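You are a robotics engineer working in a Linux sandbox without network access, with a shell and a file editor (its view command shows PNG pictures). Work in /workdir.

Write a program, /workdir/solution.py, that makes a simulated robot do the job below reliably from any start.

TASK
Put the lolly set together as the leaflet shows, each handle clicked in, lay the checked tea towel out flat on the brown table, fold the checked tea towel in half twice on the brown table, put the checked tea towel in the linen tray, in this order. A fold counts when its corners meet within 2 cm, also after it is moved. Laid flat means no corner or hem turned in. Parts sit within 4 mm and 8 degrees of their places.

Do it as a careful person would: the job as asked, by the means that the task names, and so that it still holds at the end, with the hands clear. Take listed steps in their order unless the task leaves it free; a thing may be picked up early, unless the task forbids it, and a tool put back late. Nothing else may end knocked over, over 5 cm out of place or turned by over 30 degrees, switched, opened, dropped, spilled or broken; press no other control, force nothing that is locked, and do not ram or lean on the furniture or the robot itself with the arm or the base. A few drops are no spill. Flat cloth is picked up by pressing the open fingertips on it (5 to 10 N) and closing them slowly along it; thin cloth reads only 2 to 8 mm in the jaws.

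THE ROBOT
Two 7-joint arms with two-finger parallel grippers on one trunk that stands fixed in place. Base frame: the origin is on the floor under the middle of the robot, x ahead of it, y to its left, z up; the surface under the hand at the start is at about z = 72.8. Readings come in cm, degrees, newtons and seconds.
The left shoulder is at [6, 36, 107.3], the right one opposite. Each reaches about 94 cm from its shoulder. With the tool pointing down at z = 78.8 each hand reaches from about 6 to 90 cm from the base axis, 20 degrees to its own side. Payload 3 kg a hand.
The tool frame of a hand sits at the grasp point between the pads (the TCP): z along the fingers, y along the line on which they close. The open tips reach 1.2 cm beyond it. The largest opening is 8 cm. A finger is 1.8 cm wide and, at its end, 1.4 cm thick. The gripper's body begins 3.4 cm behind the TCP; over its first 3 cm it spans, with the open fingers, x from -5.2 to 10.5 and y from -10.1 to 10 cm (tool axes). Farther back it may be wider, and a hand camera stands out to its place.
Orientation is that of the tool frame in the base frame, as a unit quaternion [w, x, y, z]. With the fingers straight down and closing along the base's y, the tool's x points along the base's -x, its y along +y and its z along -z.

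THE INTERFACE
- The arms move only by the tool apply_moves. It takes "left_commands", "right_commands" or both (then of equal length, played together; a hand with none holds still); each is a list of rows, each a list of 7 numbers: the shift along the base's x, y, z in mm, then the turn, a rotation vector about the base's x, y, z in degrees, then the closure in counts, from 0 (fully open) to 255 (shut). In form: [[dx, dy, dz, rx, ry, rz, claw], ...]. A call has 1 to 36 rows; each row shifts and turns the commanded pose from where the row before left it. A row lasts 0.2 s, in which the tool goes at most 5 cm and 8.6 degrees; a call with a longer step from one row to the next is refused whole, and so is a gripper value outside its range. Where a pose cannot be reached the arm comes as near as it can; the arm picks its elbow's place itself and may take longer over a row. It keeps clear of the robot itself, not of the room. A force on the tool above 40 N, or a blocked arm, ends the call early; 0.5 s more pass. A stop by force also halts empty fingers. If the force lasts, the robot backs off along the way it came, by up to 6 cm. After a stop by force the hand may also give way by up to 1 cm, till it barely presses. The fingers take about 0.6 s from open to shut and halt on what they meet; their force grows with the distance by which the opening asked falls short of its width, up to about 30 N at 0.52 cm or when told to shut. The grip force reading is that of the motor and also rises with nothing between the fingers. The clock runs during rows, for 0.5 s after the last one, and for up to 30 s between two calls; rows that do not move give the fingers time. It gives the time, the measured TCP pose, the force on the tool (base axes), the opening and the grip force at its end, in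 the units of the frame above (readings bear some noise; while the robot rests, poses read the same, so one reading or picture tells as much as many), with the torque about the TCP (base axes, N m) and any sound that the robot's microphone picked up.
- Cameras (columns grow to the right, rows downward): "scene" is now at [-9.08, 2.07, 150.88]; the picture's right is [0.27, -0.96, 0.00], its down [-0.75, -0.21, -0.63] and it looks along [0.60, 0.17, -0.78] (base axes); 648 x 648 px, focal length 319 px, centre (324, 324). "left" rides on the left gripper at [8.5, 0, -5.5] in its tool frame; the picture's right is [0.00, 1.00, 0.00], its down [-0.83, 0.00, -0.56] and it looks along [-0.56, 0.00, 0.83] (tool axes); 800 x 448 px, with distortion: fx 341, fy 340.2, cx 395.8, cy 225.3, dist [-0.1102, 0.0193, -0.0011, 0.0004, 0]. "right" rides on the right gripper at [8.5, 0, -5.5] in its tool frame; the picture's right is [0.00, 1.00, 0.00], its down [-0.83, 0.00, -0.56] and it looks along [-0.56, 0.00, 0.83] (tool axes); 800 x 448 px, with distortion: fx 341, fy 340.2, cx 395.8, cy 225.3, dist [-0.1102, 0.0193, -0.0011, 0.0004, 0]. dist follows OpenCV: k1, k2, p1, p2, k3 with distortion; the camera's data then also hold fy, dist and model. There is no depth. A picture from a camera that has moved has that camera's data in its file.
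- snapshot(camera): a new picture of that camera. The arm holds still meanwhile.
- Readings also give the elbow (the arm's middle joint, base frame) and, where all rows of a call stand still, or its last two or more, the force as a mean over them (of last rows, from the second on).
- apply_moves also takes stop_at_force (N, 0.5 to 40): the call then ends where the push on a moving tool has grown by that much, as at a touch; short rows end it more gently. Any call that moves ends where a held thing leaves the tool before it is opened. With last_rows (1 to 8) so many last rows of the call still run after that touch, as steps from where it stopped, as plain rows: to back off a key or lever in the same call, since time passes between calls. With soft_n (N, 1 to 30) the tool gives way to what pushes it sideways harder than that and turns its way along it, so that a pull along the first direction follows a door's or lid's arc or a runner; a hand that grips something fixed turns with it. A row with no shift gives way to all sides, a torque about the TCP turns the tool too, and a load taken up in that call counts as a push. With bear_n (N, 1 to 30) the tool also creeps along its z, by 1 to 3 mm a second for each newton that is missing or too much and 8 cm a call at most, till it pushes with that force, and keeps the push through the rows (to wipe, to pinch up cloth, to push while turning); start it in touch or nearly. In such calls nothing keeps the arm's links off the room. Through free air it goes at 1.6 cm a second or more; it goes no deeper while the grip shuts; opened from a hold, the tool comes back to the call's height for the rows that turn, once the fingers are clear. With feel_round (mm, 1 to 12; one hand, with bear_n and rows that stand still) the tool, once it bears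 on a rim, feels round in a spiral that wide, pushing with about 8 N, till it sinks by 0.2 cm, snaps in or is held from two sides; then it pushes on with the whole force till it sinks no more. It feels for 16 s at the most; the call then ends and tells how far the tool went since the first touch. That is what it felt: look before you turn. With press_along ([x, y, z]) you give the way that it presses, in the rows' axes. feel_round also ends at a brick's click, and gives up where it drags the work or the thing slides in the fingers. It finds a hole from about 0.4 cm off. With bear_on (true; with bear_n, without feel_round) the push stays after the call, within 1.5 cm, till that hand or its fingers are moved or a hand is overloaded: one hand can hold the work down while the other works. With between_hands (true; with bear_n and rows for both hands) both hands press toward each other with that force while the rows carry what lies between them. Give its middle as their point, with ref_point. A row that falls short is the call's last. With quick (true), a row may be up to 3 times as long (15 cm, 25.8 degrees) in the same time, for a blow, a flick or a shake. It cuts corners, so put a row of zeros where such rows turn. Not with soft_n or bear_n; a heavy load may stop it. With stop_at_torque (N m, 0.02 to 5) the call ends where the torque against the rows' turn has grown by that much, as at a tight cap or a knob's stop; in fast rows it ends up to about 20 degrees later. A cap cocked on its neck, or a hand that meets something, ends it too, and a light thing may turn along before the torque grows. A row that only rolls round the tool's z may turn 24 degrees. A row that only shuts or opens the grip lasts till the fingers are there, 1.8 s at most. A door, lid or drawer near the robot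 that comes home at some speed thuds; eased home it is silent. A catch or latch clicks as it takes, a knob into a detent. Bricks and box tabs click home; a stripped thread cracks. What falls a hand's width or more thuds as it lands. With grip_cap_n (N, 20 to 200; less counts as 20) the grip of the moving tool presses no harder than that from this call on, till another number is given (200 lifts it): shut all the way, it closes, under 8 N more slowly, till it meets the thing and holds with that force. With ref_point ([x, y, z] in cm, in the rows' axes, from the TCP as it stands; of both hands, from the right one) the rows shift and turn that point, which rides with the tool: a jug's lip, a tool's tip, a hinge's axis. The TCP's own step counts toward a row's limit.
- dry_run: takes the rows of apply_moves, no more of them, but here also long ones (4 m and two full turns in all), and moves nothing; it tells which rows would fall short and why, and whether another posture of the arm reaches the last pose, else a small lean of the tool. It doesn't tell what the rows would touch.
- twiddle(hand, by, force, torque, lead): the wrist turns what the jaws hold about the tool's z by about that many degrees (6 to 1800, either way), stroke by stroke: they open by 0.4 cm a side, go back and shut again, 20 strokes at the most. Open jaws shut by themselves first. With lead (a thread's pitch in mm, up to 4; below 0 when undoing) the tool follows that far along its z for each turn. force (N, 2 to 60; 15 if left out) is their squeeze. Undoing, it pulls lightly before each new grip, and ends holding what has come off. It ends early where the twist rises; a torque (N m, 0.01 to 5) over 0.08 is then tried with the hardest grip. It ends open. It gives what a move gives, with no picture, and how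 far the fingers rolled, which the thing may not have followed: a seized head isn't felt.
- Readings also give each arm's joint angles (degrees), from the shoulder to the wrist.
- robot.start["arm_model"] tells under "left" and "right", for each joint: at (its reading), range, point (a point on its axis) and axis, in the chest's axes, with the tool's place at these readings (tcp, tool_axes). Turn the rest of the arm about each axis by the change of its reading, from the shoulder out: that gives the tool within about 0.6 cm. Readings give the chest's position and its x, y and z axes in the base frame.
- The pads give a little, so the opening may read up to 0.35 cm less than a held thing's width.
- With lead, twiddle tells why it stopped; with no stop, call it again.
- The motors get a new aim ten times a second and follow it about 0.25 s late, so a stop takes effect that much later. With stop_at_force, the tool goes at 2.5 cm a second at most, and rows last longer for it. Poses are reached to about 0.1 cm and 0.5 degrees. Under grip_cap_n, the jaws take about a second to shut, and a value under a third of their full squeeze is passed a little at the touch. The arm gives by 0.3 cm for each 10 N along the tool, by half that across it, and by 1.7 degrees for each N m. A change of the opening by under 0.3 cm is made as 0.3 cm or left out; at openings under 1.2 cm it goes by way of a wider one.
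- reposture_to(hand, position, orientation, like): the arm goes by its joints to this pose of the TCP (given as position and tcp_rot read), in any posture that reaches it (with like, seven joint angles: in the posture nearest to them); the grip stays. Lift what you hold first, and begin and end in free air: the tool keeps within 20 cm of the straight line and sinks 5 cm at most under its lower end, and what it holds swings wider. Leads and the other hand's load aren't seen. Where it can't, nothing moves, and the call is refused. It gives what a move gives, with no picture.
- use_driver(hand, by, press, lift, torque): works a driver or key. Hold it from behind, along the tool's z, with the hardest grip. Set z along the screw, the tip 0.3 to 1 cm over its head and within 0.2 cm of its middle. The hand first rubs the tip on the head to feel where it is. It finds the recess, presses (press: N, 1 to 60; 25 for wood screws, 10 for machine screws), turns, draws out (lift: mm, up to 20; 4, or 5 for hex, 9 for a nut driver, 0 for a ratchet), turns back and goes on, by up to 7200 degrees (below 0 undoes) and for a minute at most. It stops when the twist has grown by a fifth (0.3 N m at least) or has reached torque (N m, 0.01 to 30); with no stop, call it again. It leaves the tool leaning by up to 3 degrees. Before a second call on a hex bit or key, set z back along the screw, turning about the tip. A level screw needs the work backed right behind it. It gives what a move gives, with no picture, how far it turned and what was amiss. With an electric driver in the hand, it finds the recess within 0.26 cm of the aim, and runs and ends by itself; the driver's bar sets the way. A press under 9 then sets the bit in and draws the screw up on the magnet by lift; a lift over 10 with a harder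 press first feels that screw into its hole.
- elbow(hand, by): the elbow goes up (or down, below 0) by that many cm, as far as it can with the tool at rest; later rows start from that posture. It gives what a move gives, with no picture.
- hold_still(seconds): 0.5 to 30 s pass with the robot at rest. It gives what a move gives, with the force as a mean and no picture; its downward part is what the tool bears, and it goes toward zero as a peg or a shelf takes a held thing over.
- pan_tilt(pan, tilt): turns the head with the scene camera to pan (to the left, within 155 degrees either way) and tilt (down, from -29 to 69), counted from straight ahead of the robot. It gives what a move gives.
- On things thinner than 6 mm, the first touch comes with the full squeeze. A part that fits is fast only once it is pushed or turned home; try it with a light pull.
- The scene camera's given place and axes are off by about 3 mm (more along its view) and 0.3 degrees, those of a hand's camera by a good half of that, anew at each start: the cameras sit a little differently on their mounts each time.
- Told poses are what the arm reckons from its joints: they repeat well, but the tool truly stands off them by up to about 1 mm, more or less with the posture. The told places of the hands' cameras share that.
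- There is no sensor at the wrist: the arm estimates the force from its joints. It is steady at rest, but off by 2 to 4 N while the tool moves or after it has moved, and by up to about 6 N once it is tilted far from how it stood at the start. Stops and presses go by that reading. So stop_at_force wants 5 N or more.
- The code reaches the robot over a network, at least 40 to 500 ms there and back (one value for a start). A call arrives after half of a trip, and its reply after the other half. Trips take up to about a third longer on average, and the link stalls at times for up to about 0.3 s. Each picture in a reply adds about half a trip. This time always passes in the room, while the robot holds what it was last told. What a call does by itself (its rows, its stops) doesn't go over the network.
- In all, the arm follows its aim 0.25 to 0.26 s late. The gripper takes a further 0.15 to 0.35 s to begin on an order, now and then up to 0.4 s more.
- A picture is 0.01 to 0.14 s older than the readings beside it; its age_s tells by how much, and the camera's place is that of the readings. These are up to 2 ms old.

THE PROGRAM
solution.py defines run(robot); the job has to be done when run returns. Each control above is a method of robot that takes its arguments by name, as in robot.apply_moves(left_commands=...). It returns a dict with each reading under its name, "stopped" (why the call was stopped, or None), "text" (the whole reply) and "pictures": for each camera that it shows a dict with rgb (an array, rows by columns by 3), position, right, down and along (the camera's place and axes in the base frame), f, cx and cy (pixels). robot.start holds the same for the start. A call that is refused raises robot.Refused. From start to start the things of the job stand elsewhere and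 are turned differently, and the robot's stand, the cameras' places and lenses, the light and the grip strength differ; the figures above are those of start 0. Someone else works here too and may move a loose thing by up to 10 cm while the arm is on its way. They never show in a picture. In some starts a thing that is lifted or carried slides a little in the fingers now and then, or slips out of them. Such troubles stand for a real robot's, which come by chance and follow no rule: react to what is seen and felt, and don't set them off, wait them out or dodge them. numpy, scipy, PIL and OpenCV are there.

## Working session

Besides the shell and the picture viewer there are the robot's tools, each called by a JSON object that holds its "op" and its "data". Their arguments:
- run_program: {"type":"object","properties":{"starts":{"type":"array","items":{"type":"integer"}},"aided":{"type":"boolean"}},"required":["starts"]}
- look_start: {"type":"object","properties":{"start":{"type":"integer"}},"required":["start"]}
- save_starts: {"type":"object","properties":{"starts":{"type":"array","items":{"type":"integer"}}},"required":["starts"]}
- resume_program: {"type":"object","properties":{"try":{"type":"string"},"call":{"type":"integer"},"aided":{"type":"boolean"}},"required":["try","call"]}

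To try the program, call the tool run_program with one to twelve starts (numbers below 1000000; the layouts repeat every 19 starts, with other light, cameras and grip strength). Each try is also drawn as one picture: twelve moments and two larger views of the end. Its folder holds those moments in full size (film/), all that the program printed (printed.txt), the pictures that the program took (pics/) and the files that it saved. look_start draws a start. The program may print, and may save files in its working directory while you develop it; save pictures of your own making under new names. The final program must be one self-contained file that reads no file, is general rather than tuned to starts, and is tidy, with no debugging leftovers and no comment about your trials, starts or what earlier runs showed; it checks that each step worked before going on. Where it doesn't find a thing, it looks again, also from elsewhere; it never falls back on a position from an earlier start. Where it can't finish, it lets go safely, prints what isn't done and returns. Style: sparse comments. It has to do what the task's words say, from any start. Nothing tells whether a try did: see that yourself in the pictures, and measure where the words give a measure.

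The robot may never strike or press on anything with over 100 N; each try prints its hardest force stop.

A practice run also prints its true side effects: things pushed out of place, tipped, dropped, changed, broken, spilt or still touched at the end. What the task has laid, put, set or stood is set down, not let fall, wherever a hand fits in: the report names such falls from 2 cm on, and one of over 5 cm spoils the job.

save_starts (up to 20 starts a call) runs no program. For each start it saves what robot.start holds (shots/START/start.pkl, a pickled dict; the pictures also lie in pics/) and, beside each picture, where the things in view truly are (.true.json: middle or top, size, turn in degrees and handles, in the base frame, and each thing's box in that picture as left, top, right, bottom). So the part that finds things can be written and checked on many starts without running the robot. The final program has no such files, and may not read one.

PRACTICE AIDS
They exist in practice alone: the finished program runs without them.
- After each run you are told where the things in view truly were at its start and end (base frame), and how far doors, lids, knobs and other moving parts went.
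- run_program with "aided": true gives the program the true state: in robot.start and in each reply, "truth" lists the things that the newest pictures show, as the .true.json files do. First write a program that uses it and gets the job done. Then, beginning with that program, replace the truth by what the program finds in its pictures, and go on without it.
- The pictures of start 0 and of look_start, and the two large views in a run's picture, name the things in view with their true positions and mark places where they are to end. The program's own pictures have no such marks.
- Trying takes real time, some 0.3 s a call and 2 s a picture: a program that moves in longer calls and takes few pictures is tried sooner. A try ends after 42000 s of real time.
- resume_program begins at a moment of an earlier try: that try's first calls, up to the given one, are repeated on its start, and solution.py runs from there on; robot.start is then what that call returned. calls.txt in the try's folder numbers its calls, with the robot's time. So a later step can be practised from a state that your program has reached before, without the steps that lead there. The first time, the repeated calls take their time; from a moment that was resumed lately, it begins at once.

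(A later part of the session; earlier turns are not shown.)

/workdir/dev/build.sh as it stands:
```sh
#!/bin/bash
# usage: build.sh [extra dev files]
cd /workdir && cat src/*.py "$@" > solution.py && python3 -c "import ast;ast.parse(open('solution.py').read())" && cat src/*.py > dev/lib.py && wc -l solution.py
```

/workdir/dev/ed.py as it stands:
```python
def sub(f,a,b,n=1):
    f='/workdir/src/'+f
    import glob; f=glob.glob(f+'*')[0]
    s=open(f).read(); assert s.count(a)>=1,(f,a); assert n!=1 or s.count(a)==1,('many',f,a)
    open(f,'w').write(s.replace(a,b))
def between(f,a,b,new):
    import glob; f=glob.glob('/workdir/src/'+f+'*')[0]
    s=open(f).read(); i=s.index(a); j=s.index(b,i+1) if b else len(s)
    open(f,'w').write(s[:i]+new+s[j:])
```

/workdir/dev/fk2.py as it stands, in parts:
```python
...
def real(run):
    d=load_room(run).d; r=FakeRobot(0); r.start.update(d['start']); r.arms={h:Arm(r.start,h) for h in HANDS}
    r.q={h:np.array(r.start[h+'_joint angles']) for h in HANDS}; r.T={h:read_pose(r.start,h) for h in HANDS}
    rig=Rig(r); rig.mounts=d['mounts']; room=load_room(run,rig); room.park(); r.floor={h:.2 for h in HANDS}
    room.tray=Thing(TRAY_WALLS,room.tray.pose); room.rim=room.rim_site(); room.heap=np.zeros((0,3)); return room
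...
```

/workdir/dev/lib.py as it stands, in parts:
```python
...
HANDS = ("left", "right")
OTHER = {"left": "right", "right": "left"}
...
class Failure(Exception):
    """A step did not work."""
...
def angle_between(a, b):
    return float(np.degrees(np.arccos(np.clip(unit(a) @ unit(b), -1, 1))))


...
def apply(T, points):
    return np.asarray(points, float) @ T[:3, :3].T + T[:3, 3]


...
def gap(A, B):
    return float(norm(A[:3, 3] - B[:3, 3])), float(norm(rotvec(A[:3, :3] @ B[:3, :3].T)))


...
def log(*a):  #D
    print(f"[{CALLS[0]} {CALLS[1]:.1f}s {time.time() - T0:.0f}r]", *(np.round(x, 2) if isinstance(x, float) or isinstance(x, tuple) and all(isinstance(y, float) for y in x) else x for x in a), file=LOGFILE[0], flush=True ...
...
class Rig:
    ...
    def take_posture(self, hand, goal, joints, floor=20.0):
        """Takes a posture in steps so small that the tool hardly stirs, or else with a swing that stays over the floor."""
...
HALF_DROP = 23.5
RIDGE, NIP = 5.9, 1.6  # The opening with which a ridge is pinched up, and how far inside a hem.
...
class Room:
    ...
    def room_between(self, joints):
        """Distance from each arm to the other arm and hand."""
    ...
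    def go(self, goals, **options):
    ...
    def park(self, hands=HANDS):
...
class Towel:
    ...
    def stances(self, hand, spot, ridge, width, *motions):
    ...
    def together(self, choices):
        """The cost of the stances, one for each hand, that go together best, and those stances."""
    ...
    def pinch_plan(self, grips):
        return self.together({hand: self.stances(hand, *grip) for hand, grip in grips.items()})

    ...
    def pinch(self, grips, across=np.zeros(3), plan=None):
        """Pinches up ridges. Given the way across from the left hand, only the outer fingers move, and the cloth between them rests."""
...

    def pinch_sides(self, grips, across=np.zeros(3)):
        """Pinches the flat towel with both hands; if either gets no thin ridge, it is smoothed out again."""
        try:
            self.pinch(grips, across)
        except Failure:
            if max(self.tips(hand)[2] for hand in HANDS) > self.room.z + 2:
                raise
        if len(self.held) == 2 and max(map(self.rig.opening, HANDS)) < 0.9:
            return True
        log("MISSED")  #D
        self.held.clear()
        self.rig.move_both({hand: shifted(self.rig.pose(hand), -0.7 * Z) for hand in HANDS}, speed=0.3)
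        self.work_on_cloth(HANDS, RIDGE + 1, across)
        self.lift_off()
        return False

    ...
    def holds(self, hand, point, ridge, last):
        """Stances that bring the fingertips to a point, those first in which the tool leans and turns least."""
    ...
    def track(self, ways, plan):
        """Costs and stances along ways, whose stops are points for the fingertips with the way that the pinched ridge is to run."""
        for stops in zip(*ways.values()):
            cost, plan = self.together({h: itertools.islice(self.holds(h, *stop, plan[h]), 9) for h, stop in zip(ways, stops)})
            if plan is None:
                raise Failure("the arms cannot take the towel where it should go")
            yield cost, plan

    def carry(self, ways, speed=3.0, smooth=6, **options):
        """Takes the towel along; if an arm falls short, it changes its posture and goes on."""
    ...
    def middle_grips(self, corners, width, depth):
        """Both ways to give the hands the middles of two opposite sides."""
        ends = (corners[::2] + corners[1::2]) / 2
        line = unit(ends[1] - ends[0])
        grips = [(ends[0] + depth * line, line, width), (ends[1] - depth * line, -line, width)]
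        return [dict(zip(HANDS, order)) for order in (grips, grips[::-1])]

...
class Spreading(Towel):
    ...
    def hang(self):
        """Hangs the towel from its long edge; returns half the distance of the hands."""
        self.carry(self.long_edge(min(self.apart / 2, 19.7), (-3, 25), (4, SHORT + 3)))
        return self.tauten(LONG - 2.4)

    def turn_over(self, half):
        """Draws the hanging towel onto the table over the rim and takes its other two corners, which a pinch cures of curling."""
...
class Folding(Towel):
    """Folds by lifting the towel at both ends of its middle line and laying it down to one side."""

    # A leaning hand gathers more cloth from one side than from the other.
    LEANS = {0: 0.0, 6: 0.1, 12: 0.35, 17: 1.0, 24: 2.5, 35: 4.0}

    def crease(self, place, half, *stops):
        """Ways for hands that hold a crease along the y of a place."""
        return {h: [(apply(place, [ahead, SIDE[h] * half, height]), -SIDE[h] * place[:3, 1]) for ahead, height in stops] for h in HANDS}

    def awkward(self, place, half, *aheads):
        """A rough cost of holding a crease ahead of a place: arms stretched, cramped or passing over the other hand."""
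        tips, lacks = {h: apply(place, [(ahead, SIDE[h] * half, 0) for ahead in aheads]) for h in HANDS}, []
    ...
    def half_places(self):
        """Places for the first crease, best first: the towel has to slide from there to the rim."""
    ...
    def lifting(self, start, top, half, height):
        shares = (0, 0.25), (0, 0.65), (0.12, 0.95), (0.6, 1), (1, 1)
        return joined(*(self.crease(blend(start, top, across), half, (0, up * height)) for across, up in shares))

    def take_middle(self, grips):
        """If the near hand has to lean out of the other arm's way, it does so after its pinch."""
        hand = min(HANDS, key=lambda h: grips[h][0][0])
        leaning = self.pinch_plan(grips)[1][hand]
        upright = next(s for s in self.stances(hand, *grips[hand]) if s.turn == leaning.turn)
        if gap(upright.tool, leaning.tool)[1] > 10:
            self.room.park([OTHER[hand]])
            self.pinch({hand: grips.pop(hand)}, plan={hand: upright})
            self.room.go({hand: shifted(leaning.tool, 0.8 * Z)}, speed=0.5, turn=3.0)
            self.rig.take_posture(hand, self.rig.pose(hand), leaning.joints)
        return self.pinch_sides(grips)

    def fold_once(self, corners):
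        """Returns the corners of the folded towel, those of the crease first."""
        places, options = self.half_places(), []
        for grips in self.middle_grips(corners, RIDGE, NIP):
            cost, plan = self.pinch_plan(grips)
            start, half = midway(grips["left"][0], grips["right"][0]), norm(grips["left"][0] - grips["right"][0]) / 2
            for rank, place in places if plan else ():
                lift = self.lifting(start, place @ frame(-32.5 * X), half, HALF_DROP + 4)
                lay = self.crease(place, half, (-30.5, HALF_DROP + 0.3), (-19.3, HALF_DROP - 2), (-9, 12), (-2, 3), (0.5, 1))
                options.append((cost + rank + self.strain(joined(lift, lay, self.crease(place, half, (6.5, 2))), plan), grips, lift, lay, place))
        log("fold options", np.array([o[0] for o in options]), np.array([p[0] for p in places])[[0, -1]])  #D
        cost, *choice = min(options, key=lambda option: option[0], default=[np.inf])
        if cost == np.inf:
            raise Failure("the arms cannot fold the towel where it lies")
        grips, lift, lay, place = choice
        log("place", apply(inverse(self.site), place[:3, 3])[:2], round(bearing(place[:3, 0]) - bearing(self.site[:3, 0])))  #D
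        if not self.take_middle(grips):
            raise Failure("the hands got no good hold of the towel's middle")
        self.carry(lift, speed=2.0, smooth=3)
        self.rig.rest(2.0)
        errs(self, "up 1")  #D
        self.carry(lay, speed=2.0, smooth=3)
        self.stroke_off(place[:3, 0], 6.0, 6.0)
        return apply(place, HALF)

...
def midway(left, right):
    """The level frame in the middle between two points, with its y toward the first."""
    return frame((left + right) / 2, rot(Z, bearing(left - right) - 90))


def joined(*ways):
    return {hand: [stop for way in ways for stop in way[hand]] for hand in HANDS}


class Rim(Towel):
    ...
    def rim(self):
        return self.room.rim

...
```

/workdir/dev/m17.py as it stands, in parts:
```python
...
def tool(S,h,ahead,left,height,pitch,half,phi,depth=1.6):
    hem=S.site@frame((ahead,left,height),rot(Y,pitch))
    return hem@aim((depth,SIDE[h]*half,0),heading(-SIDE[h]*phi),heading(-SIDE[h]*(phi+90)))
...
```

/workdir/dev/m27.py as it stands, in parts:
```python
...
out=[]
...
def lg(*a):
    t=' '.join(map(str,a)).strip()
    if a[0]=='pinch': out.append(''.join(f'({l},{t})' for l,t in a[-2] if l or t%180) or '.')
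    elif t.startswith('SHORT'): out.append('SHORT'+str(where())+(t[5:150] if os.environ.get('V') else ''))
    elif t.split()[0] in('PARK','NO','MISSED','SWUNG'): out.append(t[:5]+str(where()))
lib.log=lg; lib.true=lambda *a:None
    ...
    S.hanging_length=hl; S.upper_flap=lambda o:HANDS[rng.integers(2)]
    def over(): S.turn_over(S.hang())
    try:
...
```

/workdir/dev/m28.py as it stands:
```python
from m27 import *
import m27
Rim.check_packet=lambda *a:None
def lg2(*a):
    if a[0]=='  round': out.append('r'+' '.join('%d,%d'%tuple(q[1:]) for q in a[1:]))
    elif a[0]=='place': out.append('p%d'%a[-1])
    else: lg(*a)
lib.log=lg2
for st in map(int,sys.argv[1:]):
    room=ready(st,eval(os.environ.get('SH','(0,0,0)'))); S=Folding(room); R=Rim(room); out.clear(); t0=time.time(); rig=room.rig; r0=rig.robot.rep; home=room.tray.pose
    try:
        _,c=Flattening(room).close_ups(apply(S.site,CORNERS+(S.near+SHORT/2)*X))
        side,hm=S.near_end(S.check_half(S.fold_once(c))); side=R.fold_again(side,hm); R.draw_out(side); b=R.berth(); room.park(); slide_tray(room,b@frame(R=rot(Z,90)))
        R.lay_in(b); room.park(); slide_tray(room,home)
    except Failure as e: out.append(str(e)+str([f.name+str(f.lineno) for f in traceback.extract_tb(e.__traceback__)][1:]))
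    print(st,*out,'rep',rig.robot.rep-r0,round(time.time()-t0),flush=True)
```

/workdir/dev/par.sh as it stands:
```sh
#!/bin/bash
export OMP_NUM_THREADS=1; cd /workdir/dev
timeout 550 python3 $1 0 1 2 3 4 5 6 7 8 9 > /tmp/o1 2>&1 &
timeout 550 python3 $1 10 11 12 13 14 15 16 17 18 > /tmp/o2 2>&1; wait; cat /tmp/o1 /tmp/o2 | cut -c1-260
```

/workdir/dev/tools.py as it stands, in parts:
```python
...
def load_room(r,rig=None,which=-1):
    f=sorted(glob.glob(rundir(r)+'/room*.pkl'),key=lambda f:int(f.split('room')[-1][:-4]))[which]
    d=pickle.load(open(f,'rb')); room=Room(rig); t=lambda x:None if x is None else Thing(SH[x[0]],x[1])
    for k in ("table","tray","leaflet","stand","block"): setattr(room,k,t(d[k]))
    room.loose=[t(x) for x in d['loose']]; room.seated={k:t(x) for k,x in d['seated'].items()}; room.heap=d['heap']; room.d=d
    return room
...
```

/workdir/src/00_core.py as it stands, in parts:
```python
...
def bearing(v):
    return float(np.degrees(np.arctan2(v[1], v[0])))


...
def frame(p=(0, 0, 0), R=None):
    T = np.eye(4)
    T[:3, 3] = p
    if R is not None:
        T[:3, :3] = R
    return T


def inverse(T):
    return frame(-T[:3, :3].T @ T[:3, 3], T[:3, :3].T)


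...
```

```bash
cd /workdir/dev && cat t34.py; python3 sm.py 118 81 92; python3 - <<'E'
s=open('m27.py').read()
s=s.replace("    def over(): S.turn_over(S.hang())","    o.sheet=lambda:(c,I); S.overview=lambda:(room.park(),o)[1]\n    def over(): S.turn_over(S.hang())")
open('m27.py','w').write(s)
E
```

```text
from fk2 import *
import re
for a in sys.argv[1:]:
    run,call=a.split(':'); room=real(run); F=Folding(room)
    L=open(f'/workdir/runs/{run}/log.txt').read().split('\n')
    m=[l for l in L if '] measured' in l and int(l.split()[0][1:])<=int(call)][-1]
    c=np.array([list(map(float,p.split(',')))+[.2] for p in m.split('measured')[1].split()[:4]]); print(run,c[:,:2].ravel(),'edge',round(F.edge,1),'near',round(F.near,1)); c=apply(F.site,c)
    places=F.half_places(); print(' places',[(round(r,1).item(),round(bearing(p[:3,0])-bearing(F.site[:3,0]))) for r,p in places])
    for g in F.middle_grips(c,RIDGE,NIP):
        print(' ',{h:(round(room.rig.arms[h].span(g[h][0])),[(round(angle_between(s.tool[:3,2],-Z)),s.turn,round(float(s.cost),1)) for s in F.stances(h,*g[h])][:3]) for h in HANDS},F.pinch_plan(g)[0])
start81 1131r h60 s57 t49 t49 c491 [.5 -.1 1.0 -.2 .6 7.0 1.2 10.2] I t41 c524 [.3 .2 .1 .3 .0 .5 .0 .1] c531 !the arms cannot fold T where it lies 2124r
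    h52 s57 t46 t49 c624 [.2 1.5 .7 1.4 .2 9.5 1.3 13.2] I t41 c660 [.4 1.8 .2 .3 .4 .2 .2 .4] c670 !T does not come to lie flat 2977r
    h50 s57 t42 c746 !a corner of T is not where it should 3446r
    h36 h58 s57 t49 c844 !a corner of T is not where it should 4323r
    h52 h52 s57 t49 t49 c967 [.2 .8 .4 1.3 .2 10.1 .6 10.2] I t40
start92 691r c325 !a handle has to be put down where th 706r
    h46 h50 s57 t47 t49 c568 [.4 .2 1.1 .6 .2 9.0 .3 10.0] I t41 c601 [.3 .5 .3 .4 .0 .4 .1 .1] c608 !the arms cannot fold T where it lies 2086r
    h52 s57 t48 t49 c703 [.1 .1 .7 3.0 .1 8.1 .1 10.3] I t41 c738 [.3 .2 .4 -.1 .3 .1 .1 .5] c745 !the arms cannot fold T where it lies 2891r
    h50 s57 t49 t49 c841 [-.1 .1 .2 2.0 .4 8.9 2.2 9.5] I t41 c874 [.3 .3 .4 .9 .1 .3 .4 .2] I t41 c908 [.4 .3 .5 .9 .4 .5 .4 .3] c915 !T does not come to lie flat 3909r
    h51 s57 t47 t49 c1010 [.1 1.5 -.1 inf .4 1.7 .8 1.7] I MISSED c1035 [.2 2.8 -.1 inf 2.8 1.0 .3 2.8] c1044 !T does not come to lie flat 4601r
    h44 h56 s57 t47 c1149 !the left hand gets no hold of T 5150r
   
```

```bash
cd /workdir/dev && cat > t39.py <<'E'
from m27 import *
import re
for a in sys.argv[1:]:
    run,call=a.split(':'); room=real(run); F=Folding(room); out.clear()
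    L=open(f'/workdir/runs/{run}/log.txt').read().split('\n')
    m=[l for l in L if '] measured' in l and int(l.split()[0][1:])<=int(call)][-1]
    c=apply(F.site,np.array([list(map(float,p.split(',')))+[.2] for p in m.split('measured')[1].split()[:4]]))
    for g in F.middle_grips(c,RIDGE,NIP):
        cost,p=F.pinch_plan(g); print(run,round(cost,1),p and [(round(angle_between(s.tool[:3,2],-Z)),s.turn) for s in p.values()],p and room.room_between({h:s.joints for h,s in p.items()}))
    try: F.fold_once(c)
    except Failure as e: out.append(str(e)+str([f.name+str(f.lineno) for f in traceback.extract_tb(e.__traceback__)][1:]))
    print(*out)
E
python3 t39.py 118_start81:531 118_start92:608 118_start92:745; ./par.sh m27.py
```

```text
118_start81 5.7 [(12, 0), (35, 180)] 1.0268684606749368
118_start81 4.5 [(6, 0), (35, 0)] 3.2424948356742505
(6,0)(35,0) SHORT['fold_once']
118_start92 8.4 [(24, 0), (35, 180)] 0.3242794553863888
118_start92 inf None None
. the hands cannot get at the towel['fold_once2638', 'take_middle2620', 'pinch_sides2159', 'pinch2148', 'touch2136']
118_start92 8.4 [(24, 0), (35, 180)] 0.35217612236305484
118_start92 inf None None
. the hands cannot get at the towel['fold_once2638', 'take_middle2620', 'pinch_sides2159', 'pinch2148', 'touch2136']
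0 -0.7 | . . (12,0) | (35,0) . | | | (1,0)(1,180) rep 7 9
1 2.7 | . . . | . . | | | (1,0)(1,0) rep 3 9
2 3.0 | . . . | (12,0) (12,0) | | | (1,0)(1,0) rep 7 10
3 3.8 | . . . | (24,0) . | | | (1,0)(1,0) rep 5 9
4 3.1 | . . . | . (12,0) | | | (1,0)(1,180) rep 4 9
5 3.8 | . . . | . (24,0) | | | (1,0)(1,0) rep 10 9
6 3.8 | . . . | (24,0) . | | | (1,0)(12,0) rep 5 9
7 3.3 | . . . | . (12,0) | | | (12,0)(1,0) rep 4 9
8 2.1 | (24,20) . . | (12,0) (12,0) | | | (1,0)(1,180) rep 3 10
9 3.0 | (12,0) . . | (24,0) (35,0) | | | (1,0)(1,0) rep 6 10
10 2.1 | . . . | (12,0) . | | | (1,0)(24,0) rep 9 9
11 -0.7 | . . . | (35,0) . | | | (1,0)(1,180) rep 10 9
12 0.2 | . . . | . (12,0) | | | (12,0)(1,0) rep 5 9
13 -0.7 | . . . | (24,0) . | | | (1,0)(1,0) rep 7 9
14 2.1 | . . . | . (24,0) | | | (12,0)(1,0) rep 3 9
15 4.8 | . . . | . . | | | (12,0)(1,180) rep 6 9
16 3.4 | . . . | . . | | | (1,0)(1,0) rep 8 9
17 3.0 | . . . | . . | | | (1,0)(12,0) rep 3 9
18 3.8 | (24,0) . . | (0,20) (12,0) | | | (12,0)(1,180) rep 4 9
```

```bash
cd /workdir/dev && cat > e.py <<'E'
from ed import *
sub('34','''24: 2.5, 35: 4.0}''','''24: 2.5, 35: 6.0}''')
between('34','    def take_middle(self','    def fold_once(self','''    def middle_plan(self, grips):
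        """Cost and stances of the pinches. If the arms would meet, the near hand pinches first, in the stance given last, and leans aside."""
        near, far = sorted(HANDS, key=lambda h: grips[h][0][0])
        (spot, ridge, _), plans = grips[near], [(*self.pinch_plan(grips), {})]
        for first in self.stances(near, *grips[near])[:1]:
            cost, plan = self.together({near: itertools.islice(self.holds(near, spot + 0.8 * Z, ridge, first), 16),
                                        far: self.stances(far, *grips[far])})
            plans.append((first.cost + cost + 0.3, plan, {near: first}))
        return min(plans, key=lambda plan: plan[0])

    def take_middle(self, grips):
        _, plan, first = self.middle_plan(grips)
        for hand in first:
            aside = plan.pop(hand)
            self.room.park([OTHER[hand]])
            self.pinch({hand: grips.pop(hand)}, plan=first)
            self.room.go({hand: aside.tool}, speed=0.5, turn=3.0)
            self.rig.take_posture(hand, aside.tool, aside.joints)
            log("ASIDE", gap(first[hand].tool, aside.tool)[1])  #D
        if not self.pinch_sides(grips, plan=plan):
            raise Failure("the hands got no good hold of the towel's middle")

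''')
sub('34','''        if not self.take_middle(grips):
            raise Failure("the hands got no good hold of the towel's middle")
        self.carry(lift''','''        self.take_middle(grips)
        self.carry(lift''')
sub('34','''            cost, plan = self.pinch_plan(grips)
            start''','''            cost, plan, _ = self.middle_plan(grips)
            start''')
sub('32','def pinch_sides(self, grips, across=np.zeros(3)):','def pinch_sides(self, grips, across=np.zeros(3), plan=None):')
sub('32','            self.pinch(grips, across)','            self.pinch(grips, across, plan)')
E
python3 e.py && ./build.sh; sed -i 's/cost,p=F.pinch_plan(g)/cost,p,_=F.middle_plan(g)/' t39.py; sed -i "s/in('PARK','NO','MISSED','SWUNG')/in('PARK','NO','MISSED','SWUNG','ASIDE')/" m27.py; V=1 python3 t39.py 118_start81:531 118_start92:608 118_start92:745; python3 t34.py 118_start92:608; ./par.sh m28.py
```

```text
3002 solution.py
118_start81 2.2 [(25, 0), (12, 0)] 2.8753915091312408
118_start81 6.5 [(6, 0), (35, 0)] 3.2424948356742505
. ASIDE['fold_once'] (12,0)
118_start92 4.9 [(25, 0), (24, 0)] 1.6509946449104866
118_start92 inf None None
the arms cannot fold the towel where it lies['fold_once2645']
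118_start92 5.1 [(25, 0), (24, 0)] 1.2271820237509878
118_start92 inf None None
the arms cannot fold the towel where it lies['fold_once2645']
118_start92 [ 12.   25.9  13.3 -25.5 -22.5 -26.  -23.5  25.3] edge -24.0 near -23.5
 places [(2.7, 81), (2.9, -24), (2.9, 81), (3.0, -24), (3.1, 81), (3.4, -24), (3.5, 81), (3.7, -24), (3.8, -9), (3.9, -9), (3.9, -39), (4.0, 81)]
  {'left': (85, [(24, 0, 2.5), (24, 180, 2.7), (35, 0, 6.0)]), 'right': (64, [(0, 0, 0.0), (6, 0, 0.1), (6, 0, 0.1)])} 10.388865190261821
  {'left': (54, [(0, 0, 0.0), (6, 0, 0.1), (6, 0, 0.1)]), 'right': (89, [])} inf
0 p-45 . r-123,36 -140,27 r-123,36 -140,27 rep 17 32
1 p72 (6,0)(12,0) r-140,24 -129,32 r-140,24 -129,31 rep 10 33
2 p-75 (6,0) r-130,32 -132,31 r-130,32 -132,31 rep 20 32
3 p-57 (6,0) r-125,36 -140,28 r-125,36 -140,28 rep 15 34
4 p69 . r-141,28 -120,38 r-140,30 -120,38 rep 20 33
5 p78 . r-131,13 -117,22 r-129,16 -117,22 rep 21 31
6 p-63 . r-120,36 -137,28 r-120,36 -137,29 rep 15 22
7 p72 (6,0) r-140,23 -129,32 r-140,23 -129,31 rep 16 34
8 p-75 . SHORT['fold_once'] r-131,33 -130,34 r-131,33 -130,34 SWUNG['park'] SWUNG['park'] rep 31 32
9 p-75 . r-123,16 -121,19 r-123,17 -122,17 rep 22 33
10 p-60 (6,0) r-141,35 -127,22 r-141,35 -127,22 rep 16 22
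11 p-60 . r-116,36 -140,27 r-116,36 -139,27 rep 17 32
12 p72 (6,0) r-142,19 -129,31 r-139,22 -129,33 rep 11 22
13 p-60 (6,0) r-130,31 -137,26 r-130,33 -137,26 rep 11 33
14 p75 (6,0) r-140,24 -128,33 r-141,22 -128,33 rep 17 23
15 p69 (6,0) r-142,22 -127,34 r-142,22 -127,33 rep 15 34
16 p84 (6,0)(12,0) r-152,25 -117,36 r-151,25 -117,36 rep 18 34
17 p-60 (6,0)(6,0) r-127,34 -139,26 r-127,34 -138,27 rep 12 22
18 p72 (12,0)(6,0) r-140,24 -127,33 r-140,24 -127,33 rep 14 23
```

```bash
cd /workdir/dev && cat > t40.py <<'E'
from m27 import *
import re
run,call='118_start92',608; room=real(run); F=Folding(room)
L=open(f'/workdir/runs/{run}/log.txt').read().split('\n')
m=[l for l in L if '] measured' in l and int(l.split()[0][1:])<=int(call)][-1]
c=apply(F.site,np.array([list(map(float,p.split(',')))+[.2] for p in m.split('measured')[1].split()[:4]])); print(c[:,:2].ravel(),bearing(F.site[:3,0]),room.rim[:3,3],bearing(room.rim[:3,0]))
g=F.middle_grips(c,RIDGE,NIP)[0]; cost,plan,_=F.middle_plan(g)
start,half=midway(g['left'][0],g['right'][0]),16.5
for rank,place in F.half_places()[1:2]+F.half_places()[8:9]:
    lift=F.lifting(start,place@frame(-32.5*X),half,HALF_DROP+4); lay=F.crease(place, half, (-30.5, HALF_DROP + 0.3), (-19.3, HALF_DROP - 2), (-9, 12), (-2, 3), (0.5, 1))
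    try:
        for k,(cost,p) in enumerate(F.track(joined(lift,lay),plan)): print(k,round(cost,1),[round(angle_between(s.tool[:3,2],-Z)) for s in p.values()],round(room.room_between({h:s.joints for h,s in p.items()}),1))
    except Failure: print('fail')
E
python3 t40.py; grep -n "def tightness" -A4 ../src/*.py; grep -n "ARM_RADIUS =" ../src/*.py; grep -n "def balls" -A10 ../src/00_core.py; python3 - <<'E'
from v14 import *
for d in sorted(glob.glob('/workdir/runs/11[4-8]_start*'),key=lambda d:int(d.split('start')[1])%19):
    r=d.split('/')[-1]
    try: room=load_room(r)
    except Exception: continue
    s=int(r.split('start')[1]); T=room.table.pose; print(f"{s%19}:{-apply(inverse(T),np.zeros(3))[0]:.0f}/{bearing(T[:3,0]):.0f}",end=' ')
E
```

```text
[ 88.36  30.12  84.28 -21.14  48.62 -17.89  52.99  33.23] -6.0 [46.37  0.91 72.47] -14.999999999999998
0 3.5 [25, 12] 0.2
1 3.3 [25, 40] 0.3
2 1.3 [12, 25] 2.3
3 0.0 [0, 0] 8.0
4 0.0 [0, 0] 12.4
5 0.0 [0, 0] 12.9
6 0.0 [0, 0] 12.7
7 0.0 [0, 0] 12.8
8 0.3 [12, 0] 14.2
9 0.6 [25, 0] 13.1
0 3.5 [25, 12] 0.2
1 3.3 [25, 40] 0.3
2 1.0 [12, 25] 3.1
3 0.0 [0, 0] 9.5
4 0.0 [0, 0] 16.2
5 0.0 [0, 0] 16.3
6 0.0 [0, 0] 16.5
7 0.0 [0, 0] 16.6
8 0.0 [0, 0] 16.7
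9 0.0 [0, 0] 16.7
../src/22_lolly.py:452:def tightness(room, enough):
../src/22_lolly.py-453-    return np.inf if room < 0.12 else 2 * max(1 - room / enough, 0) ** 2
../src/22_lolly.py-454-
../src/22_lolly.py-455-
../src/00_core.py:22:ARM_RADIUS = 7.0
218:    def balls(self, joints):
219-        """Centres of balls of ARM_RADIUS that cover the arm down to the wrist."""
220-        _, tool, points, axes = self.forward(joints)
221-        shoulder, elbow, wrist, flange = (points[:, k] for k in (1, 3, 5, 6))
222-        lines = ((shoulder, elbow, 4), (elbow, wrist, 6), (wrist - 3 * axes[:, 5], wrist + 3 * axes[:, 5], 2),
223-                 (flange - 12 * tool[..., 2], flange - 8 * tool[..., 2], 2))
224-        return np.concatenate([np.linspace(a, b, n, axis=1) for a, b, n in lines], 1)
225-
226-    def housings(self, joints):
227-        """Centres of further balls, for what sticks out sideways at the shoulder and the elbow."""
228-        _, _, (points,), (axes,) = self.forward(joints)
0:35/11 0:35/10 0:35/10 1:42/-9 1:32/-9 1:32/-9 2:37/2 2:37/2 2:35/2 3:44/11 3:43/10 4:37/-13 4:36/-14 4:36/-13 4:36/-13 5:42/-10 5:41/-10 6:34/13 6:34/13 6:35/13 7:42/-11 7:41/-10 7:41/-10 8:36/-2 8:35/-2 8:36/-1 9:42/-1 9:28/-1 10:40/13 10:40/15 11:35/13 11:37/12 11:35/13 12:43/-12 12:45/-13 13:41/6 13:40/6 14:43/-13 14:43/-12 15:33/-14 16:46/-15 16:40/-14 16:42/-14 17:39/9 17:39/9 18:39/-11 18:38/-10 18:39/-11 
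```

```bash
cd /workdir/dev && cat > e.py <<'E'
from ed import *
sub('32','''            cost, plan = self.together({h: itertools.islice(self.holds(h, *stop, plan[h]), 9) for h, stop in zip(ways, stops)})
            if plan is None:''','''            last = plan
            for count in (9, 36):
                cost, plan = self.together({h: itertools.islice(self.holds(h, *stop, last[h]), count) for h, stop in zip(ways, stops)})
                if cost < 2.5:
                    break
            if plan is None:''')
sub('34','ridge, first), 16)','ridge, first), 24)')
E
python3 e.py && ./build.sh; python3 t40.py | head -4;  V=1 python3 t39.py 118_start81:531 118_start92:608 118_start92:745
```

```text
3006 solution.py
[ 88.36  30.12  84.28 -21.14  48.62 -17.89  52.99  33.23] -6.0 [46.37  0.91 72.47] -14.999999999999998
0 2.4 [25, 25] 2.3
1 2.5 [25, 40] 3.0
2 1.3 [12, 25] 2.3
118_start81 2.2 [(25, 0), (12, 0)] 2.8753915091312408
118_start81 6.5 [(6, 0), (35, 0)] 3.2424948356742505
. ASIDE['fold_once'] (12,0)
118_start92 4.9 [(25, 0), (24, 0)] 1.6509946449104866
118_start92 inf None None
. ASIDE['fold_once'] (24,0)
118_start92 5.1 [(25, 0), (24, 0)] 1.2271820237509878
118_start92 inf None None
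. ASIDE['fold_once'] (24,0)
```

```bash
cd /workdir && sed -i 's/\[5200\]/[5800]/' src/01_dev.py && dev/build.sh && python3 -c "import ast;ast.parse(open('/workdir/solution.py').read())" && cp -r src old/src_119 && grep -n "def take_middle" -A14 solution.py | head -20
```

```text
3006 solution.py
2624:    def take_middle(self, grips):
2625-        _, plan, first = self.middle_plan(grips)
2626-        for hand in first:
2627-            aside = plan.pop(hand)
2628-            self.room.park([OTHER[hand]])
2629-            self.pinch({hand: grips.pop(hand)}, plan=first)
2630-            self.room.go({hand: aside.tool}, speed=0.5, turn=3.0)
2631-            self.rig.take_posture(hand, aside.tool, aside.joints)
2632-            log("ASIDE", gap(first[hand].tool, aside.tool)[1])  #D
2633-        if not self.pinch_sides(grips, plan=plan):
2634-            raise Failure("the hands got no good hold of the towel's middle")
2635-
2636-    def fold_once(self, corners):
2637-        """Returns the corners of the folded towel, those of the crease first."""
2638-        places, options = self.half_places(), []
```

{"op": "run_program", "data": {"starts": [80,81,92,93,94,95,96,97,98,101,103,104], "aided": true}}

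```text
start 80: the program ran to its end; ended at 3105 s after 1090 calls; force stops 9, the hardest at 43 N; side effects: du towel is still touched; picture: runs/119_start80/film.png
truly, at the start (base frame, cm): 
truly, at the end (base frame, cm): lolly stand middle [44.1, -46.2, 75.1], turned 141.0 degrees; filling funnel middle [41.7, -49.1, 77.3], turned -34.0 degrees; lolly mould middle [45.1, -44.9, 77.4], turned -39.0 degrees; lolly mould middle [40.8, -41.4, 77.4], turned -39.0 degrees; lolly mould middle [49.4, -48.5, 77.4], turned -39.0 degrees; lolly handle middle [45.1, -44.9, 80.3], turned -39.0 degrees; lolly handle middle [49.4, -48.5, 80.3], turned -39.0 degrees; lolly handle middle [40.8, -41.4, 80.3], turned -39.0 degrees; checked tea towel middle [74.8, -2.0, 98.1], its own corners [[74.0, -13.9, 80.1], [71.8, -29.4, 109.7], [77.2, 10.2, 80.1], [78.0, 26.6, 108.1]], 24% lying open; brown table top [72.4, -1.0, 73.0], turned -102.0 degrees; tray top [69.7, 38.3, 73.6], turned -91.0 degrees; lolly set leaflet middle [85.7, -41.6, 86.2], turned -96.0 degrees; drying block middle [60.5, -38.4, 74.5], turned -104.0 degrees; linen tray middle [69.7, 38.3, 74.7], turned -91.0 degrees
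EXC TimeoutError()

start 81: the program ran to its end; ended at 2961 s after 1321 calls; force stops 2, the hardest at 54 N; side effects: du towel is still touched; picture: runs/119_start81/film.png
truly, at the start (base frame, cm): lolly stand middle [72.0, -11.5, 75.7], turned 81.0 degrees; filling funnel middle [47.5, -18.1, 76.3], turned -92.0 degrees; lolly mould middle [59.4, -13.2, 77.2], turned -92.0 degrees; lolly mould middle [55.2, -21.9, 77.2], turned -131.0 degrees; lolly mould middle [49.8, -41.0, 77.2], turned -92.0 degrees; lolly handle middle [54.5, -25.3, 75.2], turned -168.0 degrees; lolly handle middle [78.7, -31.0, 75.2], turned 25.0 degrees; lolly handle middle [70.9, -47.9, 75.2], turned 117.0 degrees; checked tea towel middle [63.8, 11.1, 75.8], its own corners [[54.1, 9.3, 73.7], [60.2, -2.2, 74.2], [76.0, 16.7, 73.7], [63.4, 24.6, 73.8]], 25% lying open; brown table top [78.6, 5.3, 73.6], turned -101.0 degrees; tray top [81.0, 52.1, 74.2], turned -117.0 degrees; drying block middle [68.0, -31.9, 75.1], turned -101.0 degrees; lolly set leaflet middle [95.5, -31.8, 86.9], turned -99.0 degrees
truly, at the end (base frame, cm): lolly stand middle [46.3, -35.8, 75.7], turned 81.0 degrees; filling funnel middle [42.5, -35.3, 77.9], turned -176.0 degrees; lolly mould middle [48.8, -30.6, 78.0], turned -99.0 degrees; lolly mould middle [47.1, -41.6, 78.0], turned -99.0 degrees; lolly mould middle [47.9, -36.1, 78.0], turned -99.0 degrees; lolly handle middle [47.9, -36.1, 80.9], turned 81.0 degrees; lolly handle middle [48.8, -30.6, 80.9], turned 81.0 degrees; lolly handle middle [47.1, -41.6, 80.9], turned 81.0 degrees; checked tea towel middle [64.9, 6.9, 74.0], its own corners [[44.7, -15.3, 74.5], [78.2, -15.8, 74.7], [81.1, 29.5, 74.5],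 [54.4, 33.6, 74.7]], 83% lying open; brown table top [78.6, 5.3, 73.6], turned -101.0 degrees; tray top [81.0, 52.1, 74.2], turned -117.0 degrees; drying block middle [68.0, -31.9, 75.1], turned -101.0 degrees; linen tray middle [81.0, 52.1, 75.4], turned -117.0 degrees
EXC TimeoutError()

start 92: the program ran to its end; ended at 3009 s after 1253 calls; force stops 2, the hardest at 40 N; side effects: none; picture: runs/119_start92/film.png
truly, at the start (base frame, cm): 
truly, at the end (base frame, cm): lolly stand middle [57.1, -38.8, 74.6], turned 86.0 degrees; filling funnel middle [53.4, -38.5, 76.8], turned -130.0 degrees; lolly mould middle [59.2, -33.3, 76.9], turned 86.0 degrees; lolly mould middle [58.3, -44.5, 76.9], turned 86.0 degrees; lolly mould middle [58.7, -38.9, 76.9], turned 85.0 degrees; lolly handle middle [58.7, -38.9, 79.8], turned 85.0 degrees; lolly handle middle [59.2, -33.3, 79.8], turned 85.0 degrees; lolly handle middle [58.3, -44.5, 79.8], turned 85.0 degrees; checked tea towel middle [62.0, 7.0, 72.7], its own corners [[52.6, 33.7, 71.1], [79.4, 29.9, 74.8], [74.2, -20.5, 72.7], [48.1, -16.8, 72.6]], 80% lying open; brown table top [84.7, 5.3, 72.5], turned -105.0 degrees; tray top [83.9, 45.1, 73.1], turned -94.0 degrees; lolly set leaflet middle [98.2, -27.0, 85.8], turned -112.0 degrees; drying block middle [71.5, -31.1, 74.0], turned -105.0 degrees; linen tray middle [83.9, 45.1, 74.3], turned -94.0 degrees
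EXC TimeoutError()

start 93: the program ran to its end; ended at 1873 s after 809 calls; force stops 4, the hardest at 55 N; side effects: none; picture: runs/119_start93/film.png
truly, at the start (base frame, cm): 
truly, at the end (base frame, cm): lolly stand middle [63.8, -28.6, 76.0], turned -84.0 degrees; filling funnel middle [67.5, -28.2, 78.2], turned -93.0 degrees; lolly mould middle [62.2, -28.8, 78.3], turned -84.0 degrees; lolly mould middle [61.6, -23.2, 78.3], turned -84.0 degrees; lolly mould middle [62.7, -34.3, 78.3], turned -84.0 degrees; lolly handle middle [62.7, -34.3, 81.2], turned 96.0 degrees; lolly handle middle [61.6, -23.2, 81.2], turned 96.0 degrees; lolly handle middle [62.2, -28.8, 81.2], turned 96.0 degrees; checked tea towel middle [53.9, 60.0, 75.0], its own corners [[61.9, 72.3, 75.2], [61.2, 72.1, 75.2], [62.3, 72.3, 74.8], [62.4, 72.2, 75.9]], 25% lying open; brown table top [71.2, 21.7, 73.9], turned -81.0 degrees; tray top [54.0, 60.0, 74.5], turned -70.0 degrees

start 94: the program ran to its end; ended at 1683 s after 720 calls; force stops 1, the hardest at 40 N; side effects: none; picture: runs/119_start94/film.png
truly, at the start (base frame, cm): 
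truly, at the end (base frame, cm): lolly stand middle [41.3, -59.3, 75.3], turned -12.0 degrees; filling funnel middle [42.2, -55.5, 77.5], turned -56.0 degrees; lolly mould middle [35.6, -59.6, 77.6], turned -12.0 degrees; lolly mould middle [46.4, -61.9, 77.6], turned -12.0 degrees; lolly mould middle [41.0, -60.8, 77.6], turned -12.0 degrees; lolly handle middle [46.4, -61.9, 80.5], turned -11.0 degrees; lolly handle middle [41.0, -60.8, 80.5], turned -12.0 degrees; lolly handle middle [35.6, -59.6, 80.5], turned -12.0 degrees; checked tea towel middle [66.3, 21.7, 74.2], its own corners [[55.0, 31.2, 74.1], [55.4, 31.6, 74.1], [55.0, 31.7, 73.9], [54.7, 31.0, 74.3]], 26% lying open; brown table top [71.2, -17.7, 73.2], turned -101.0 degrees; tray top [66.6, 22.2, 73.8], turned -95.0 degrees

start 95: the program ran to its end; ended at 1775 s after 787 calls; force stops 1, the hardest at 54 N; side effects: none; picture: runs/119_start95/film.png
truly, at the start (base frame, cm): 
truly, at the end (base frame, cm): lolly stand middle [57.8, -24.6, 75.8], turned -73.0 degrees; filling funnel middle [61.4, -23.4, 78.0], turned 139.0 degrees; lolly mould middle [57.9, -30.4, 78.1], turned 107.0 degrees; lolly mould middle [54.7, -19.8, 78.1], turned 107.0 degrees; lolly mould middle [56.3, -25.1, 78.1], turned 107.0 degrees; lolly handle middle [57.9, -30.4, 81.0], turned 107.0 degrees; lolly handle middle [54.7, -19.8, 81.0], turned 108.0 degrees; lolly handle middle [56.3, -25.1, 81.0], turned 107.0 degrees; checked tea towel middle [52.5, 65.4, 74.9], its own corners [[43.9, 53.8, 74.7], [44.3, 54.3, 74.5], [43.3, 54.3, 74.4], [43.3, 54.0, 74.8]], 24% lying open; brown table top [66.5, 24.2, 73.7], turned -80.0 degrees; tray top [52.5, 65.6, 74.3], turned -72.0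 degrees

start 96: the program ran to its end; ended at 1727 s after 726 calls; force stops 1, the hardest at 40 N; side effects: none; picture: runs/119_start96/film.png
truly, at the start (base frame, cm): 
truly, at the end (base frame, cm): lolly stand middle [57.1, -34.4, 75.6], turned -88.0 degrees; filling funnel middle [60.8, -34.2, 77.8], turned -154.0 degrees; lolly mould middle [55.6, -40.0, 77.9], turned -88.0 degrees; lolly mould middle [55.2, -28.9, 77.9], turned -88.0 degrees; lolly mould middle [55.4, -34.4, 77.9], turned -88.0 degrees; lolly handle middle [55.6, -40.0, 80.8], turned 92.0 degrees; lolly handle middle [55.4, -34.4, 80.8], turned 92.0 degrees; lolly handle middle [55.2, -28.9, 80.8], turned 92.0 degrees; checked tea towel middle [72.7, 55.2, 74.8], its own corners [[83.6, 64.9, 74.4], [83.9, 63.7, 74.2], [82.2, 65.3, 74.2], [83.1, 65.2, 74.2]], 25% lying open; brown table top [78.8, 8.9, 73.5], turned -99.0 degrees; tray top [72.7, 55.3, 74.1], turned -80.0 degrees

start 97: the program ran to its end; ended at 1542 s after 655 calls; force stops 1, the hardest at 40 N; side effects: none; picture: runs/119_start97/film.png
truly, at the start (base frame, cm): 
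truly, at the end (base frame, cm): lolly stand middle [57.0, -44.2, 76.0], turned -78.0 degrees; filling funnel middle [60.6, -43.3, 78.2], turned 62.0 degrees; lolly mould middle [56.6, -50.0, 78.3], turned -78.0 degrees; lolly mould middle [55.4, -44.4, 78.3], turned 102.0 degrees; lolly mould middle [54.3, -39.0, 78.3], turned -78.0 degrees; lolly handle middle [54.3, -39.0, 81.2], turned 102.0 degrees; lolly handle middle [55.4, -44.4, 81.2], turned -78.0 degrees; lolly handle middle [56.6, -50.0, 81.2], turned -78.0 degrees; checked tea towel middle [57.4, 46.9, 74.8], its own corners [[43.1, 44.3, 74.6], [42.8, 44.7, 75.2], [42.5, 44.9, 75.8], [42.5, 44.8, 74.6]], 27% lying open; brown table top [71.7, 3.5, 73.9], turned -88.0 degrees; tray top [57.3, 46.3, 74.5], turned -116.0 degrees

start 98: the program ran to its end; ended at 2036 s after 835 calls; force stops 0; side effects: none; picture: runs/119_start98/film.png
truly, at the start (base frame, cm): lolly stand middle [63.0, -27.6, 75.2], turned -85.0 degrees; filling funnel middle [51.0, -14.8, 75.8], turned -75.0 degrees; lolly mould middle [49.4, -27.3, 76.7], turned -84.0 degrees; lolly mould middle [51.5, -33.3, 76.7], turned -75.0 degrees; lolly mould middle [51.5, -40.9, 76.7], turned -77.0 degrees; lolly handle middle [61.5, -1.7, 74.7], turned 158.0 degrees; lolly handle middle [60.4, -46.4, 74.7], turned 132.0 degrees; lolly handle middle [71.0, -12.3, 74.7], turned -178.0 degrees; checked tea towel middle [54.2, 15.1, 75.4], its own corners [[47.0, 10.7, 74.1], [54.8, 3.4, 73.2], [64.9, 24.6, 73.2], [46.8, 21.0, 75.8]], 21% lying open; brown table top [71.8, 11.7, 73.1], turned -79.0 degrees; tray top [53.4, 56.0, 73.7], turned -96.0 degrees; drying block middle [75.9, -26.7, 74.6], turned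 -79.0 degrees
truly, at the end (base frame, cm): lolly stand middle [63.1, -35.9, 75.2], turned -86.0 degrees; filling funnel middle [66.9, -35.6, 77.4], turned 49.0 degrees; lolly mould middle [61.2, -30.4, 77.5], turned 94.0 degrees; lolly mould middle [61.6, -35.9, 77.5], turned -86.0 degrees; lolly mould middle [61.9, -41.6, 77.5], turned -86.0 degrees; lolly handle middle [61.2, -30.4, 80.5], turned 94.0 degrees; lolly handle middle [61.9, -41.6, 80.5], turned 94.0 degrees; lolly handle middle [61.6, -35.9, 80.5], turned 94.0 degrees; checked tea towel middle [53.2, 55.7, 74.3], its own corners [[41.3, 48.7, 74.0], [40.8, 48.6, 74.0], [40.3, 48.8, 74.0], [40.3, 50.1, 73.8]], 25% lying open; brown table top [71.8, 11.7, 73.1], turned -79.0 degrees; tray top [53.6, 55.9, 73.7], turned -96.0 degrees

start 101: the program ran to its end; ended at 2898 s after 1239 calls; force stops 5, the hardest at 43 N; side effects: du towel is still touched; picture: runs/119_start101/film.png
truly, at the start (base frame, cm): 
truly, at the end (base frame, cm): lolly stand middle [61.1, -23.3, 75.3], turned -62.0 degrees; lolly mould middle [59.7, -24.1, 77.6], turned -62.0 degrees; lolly mould middle [62.3, -29.0, 77.6], turned -62.0 degrees; checked tea towel middle [45.0, 9.1, 73.6], its own corners [[34.4, 19.0, 73.5], [34.6, 19.4, 73.8], [34.5, 19.9, 74.4], [34.8, 20.1, 73.3]], 26% lying open
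EXC TimeoutError()

start 103: the program ran to its end; ended at 2137 s after 897 calls; force stops 2, the hardest at 40 N; side effects: none; picture: runs/119_start103/film.png
truly, at the start (base frame, cm): 
truly, at the end (base frame, cm): lolly stand middle [55.0, -48.9, 75.1], turned 74.0 degrees; filling funnel middle [51.3, -47.8, 77.3], turned 88.0 degrees; lolly mould middle [56.5, -49.3, 77.4], turned 74.0 degrees; lolly mould middle [55.0, -54.7, 77.4], turned 75.0 degrees; lolly mould middle [58.0, -44.0, 77.4], turned 74.0 degrees; lolly handle middle [56.5, -49.3, 80.3], turned 75.0 degrees; lolly handle middle [58.0, -44.0, 80.3], turned 75.0 degrees; lolly handle middle [55.0, -54.7, 80.3], turned 74.0 degrees; checked tea towel middle [59.4, 40.4, 74.0], its own corners [[46.8, 33.0, 74.5], [46.2, 32.6, 73.7], [47.3, 32.7, 74.2], [46.9, 32.6, 74.4]], 26% lying open; brown table top [71.0, -3.6, 73.0], turned -90.0 degrees; tray top [59.6, 40.0, 73.6], turned -94.0 degrees

start 104: the program ran to its end; ended at 2117 s after 917 calls; force stops 5, the hardest at 40 N; side effects: none; picture: runs/119_start104/film.png
truly, at the start (base frame, cm): 
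truly, at the end (base frame, cm): lolly stand middle [56.1, -40.4, 75.3], turned 74.0 degrees; filling funnel middle [52.5, -39.3, 77.5], turned 27.0 degrees; lolly mould middle [56.1, -46.2, 77.6], turned -107.0 degrees; lolly mould middle [57.6, -40.9, 77.6], turned 74.0 degrees; lolly mould middle [59.2, -35.5, 77.6], turned 74.0 degrees; lolly handle middle [56.1, -46.2, 80.5], turned 74.0 degrees; lolly handle middle [59.2, -35.5, 80.5], turned 74.0 degrees; lolly handle middle [57.6, -40.9, 80.5], turned 73.0 degrees; checked tea towel middle [68.7, 49.6, 74.1], its own corners [[55.4, 42.7, 75.1], [55.2, 42.4, 74.2], [55.8, 42.3, 74.3], [56.3, 42.1, 74.4]], 26% lying open; brown table top [72.3, 5.1, 73.2], turned -91.0 degrees; tray top [68.5, 49.0, 73.8], turned -96.0 degrees
```

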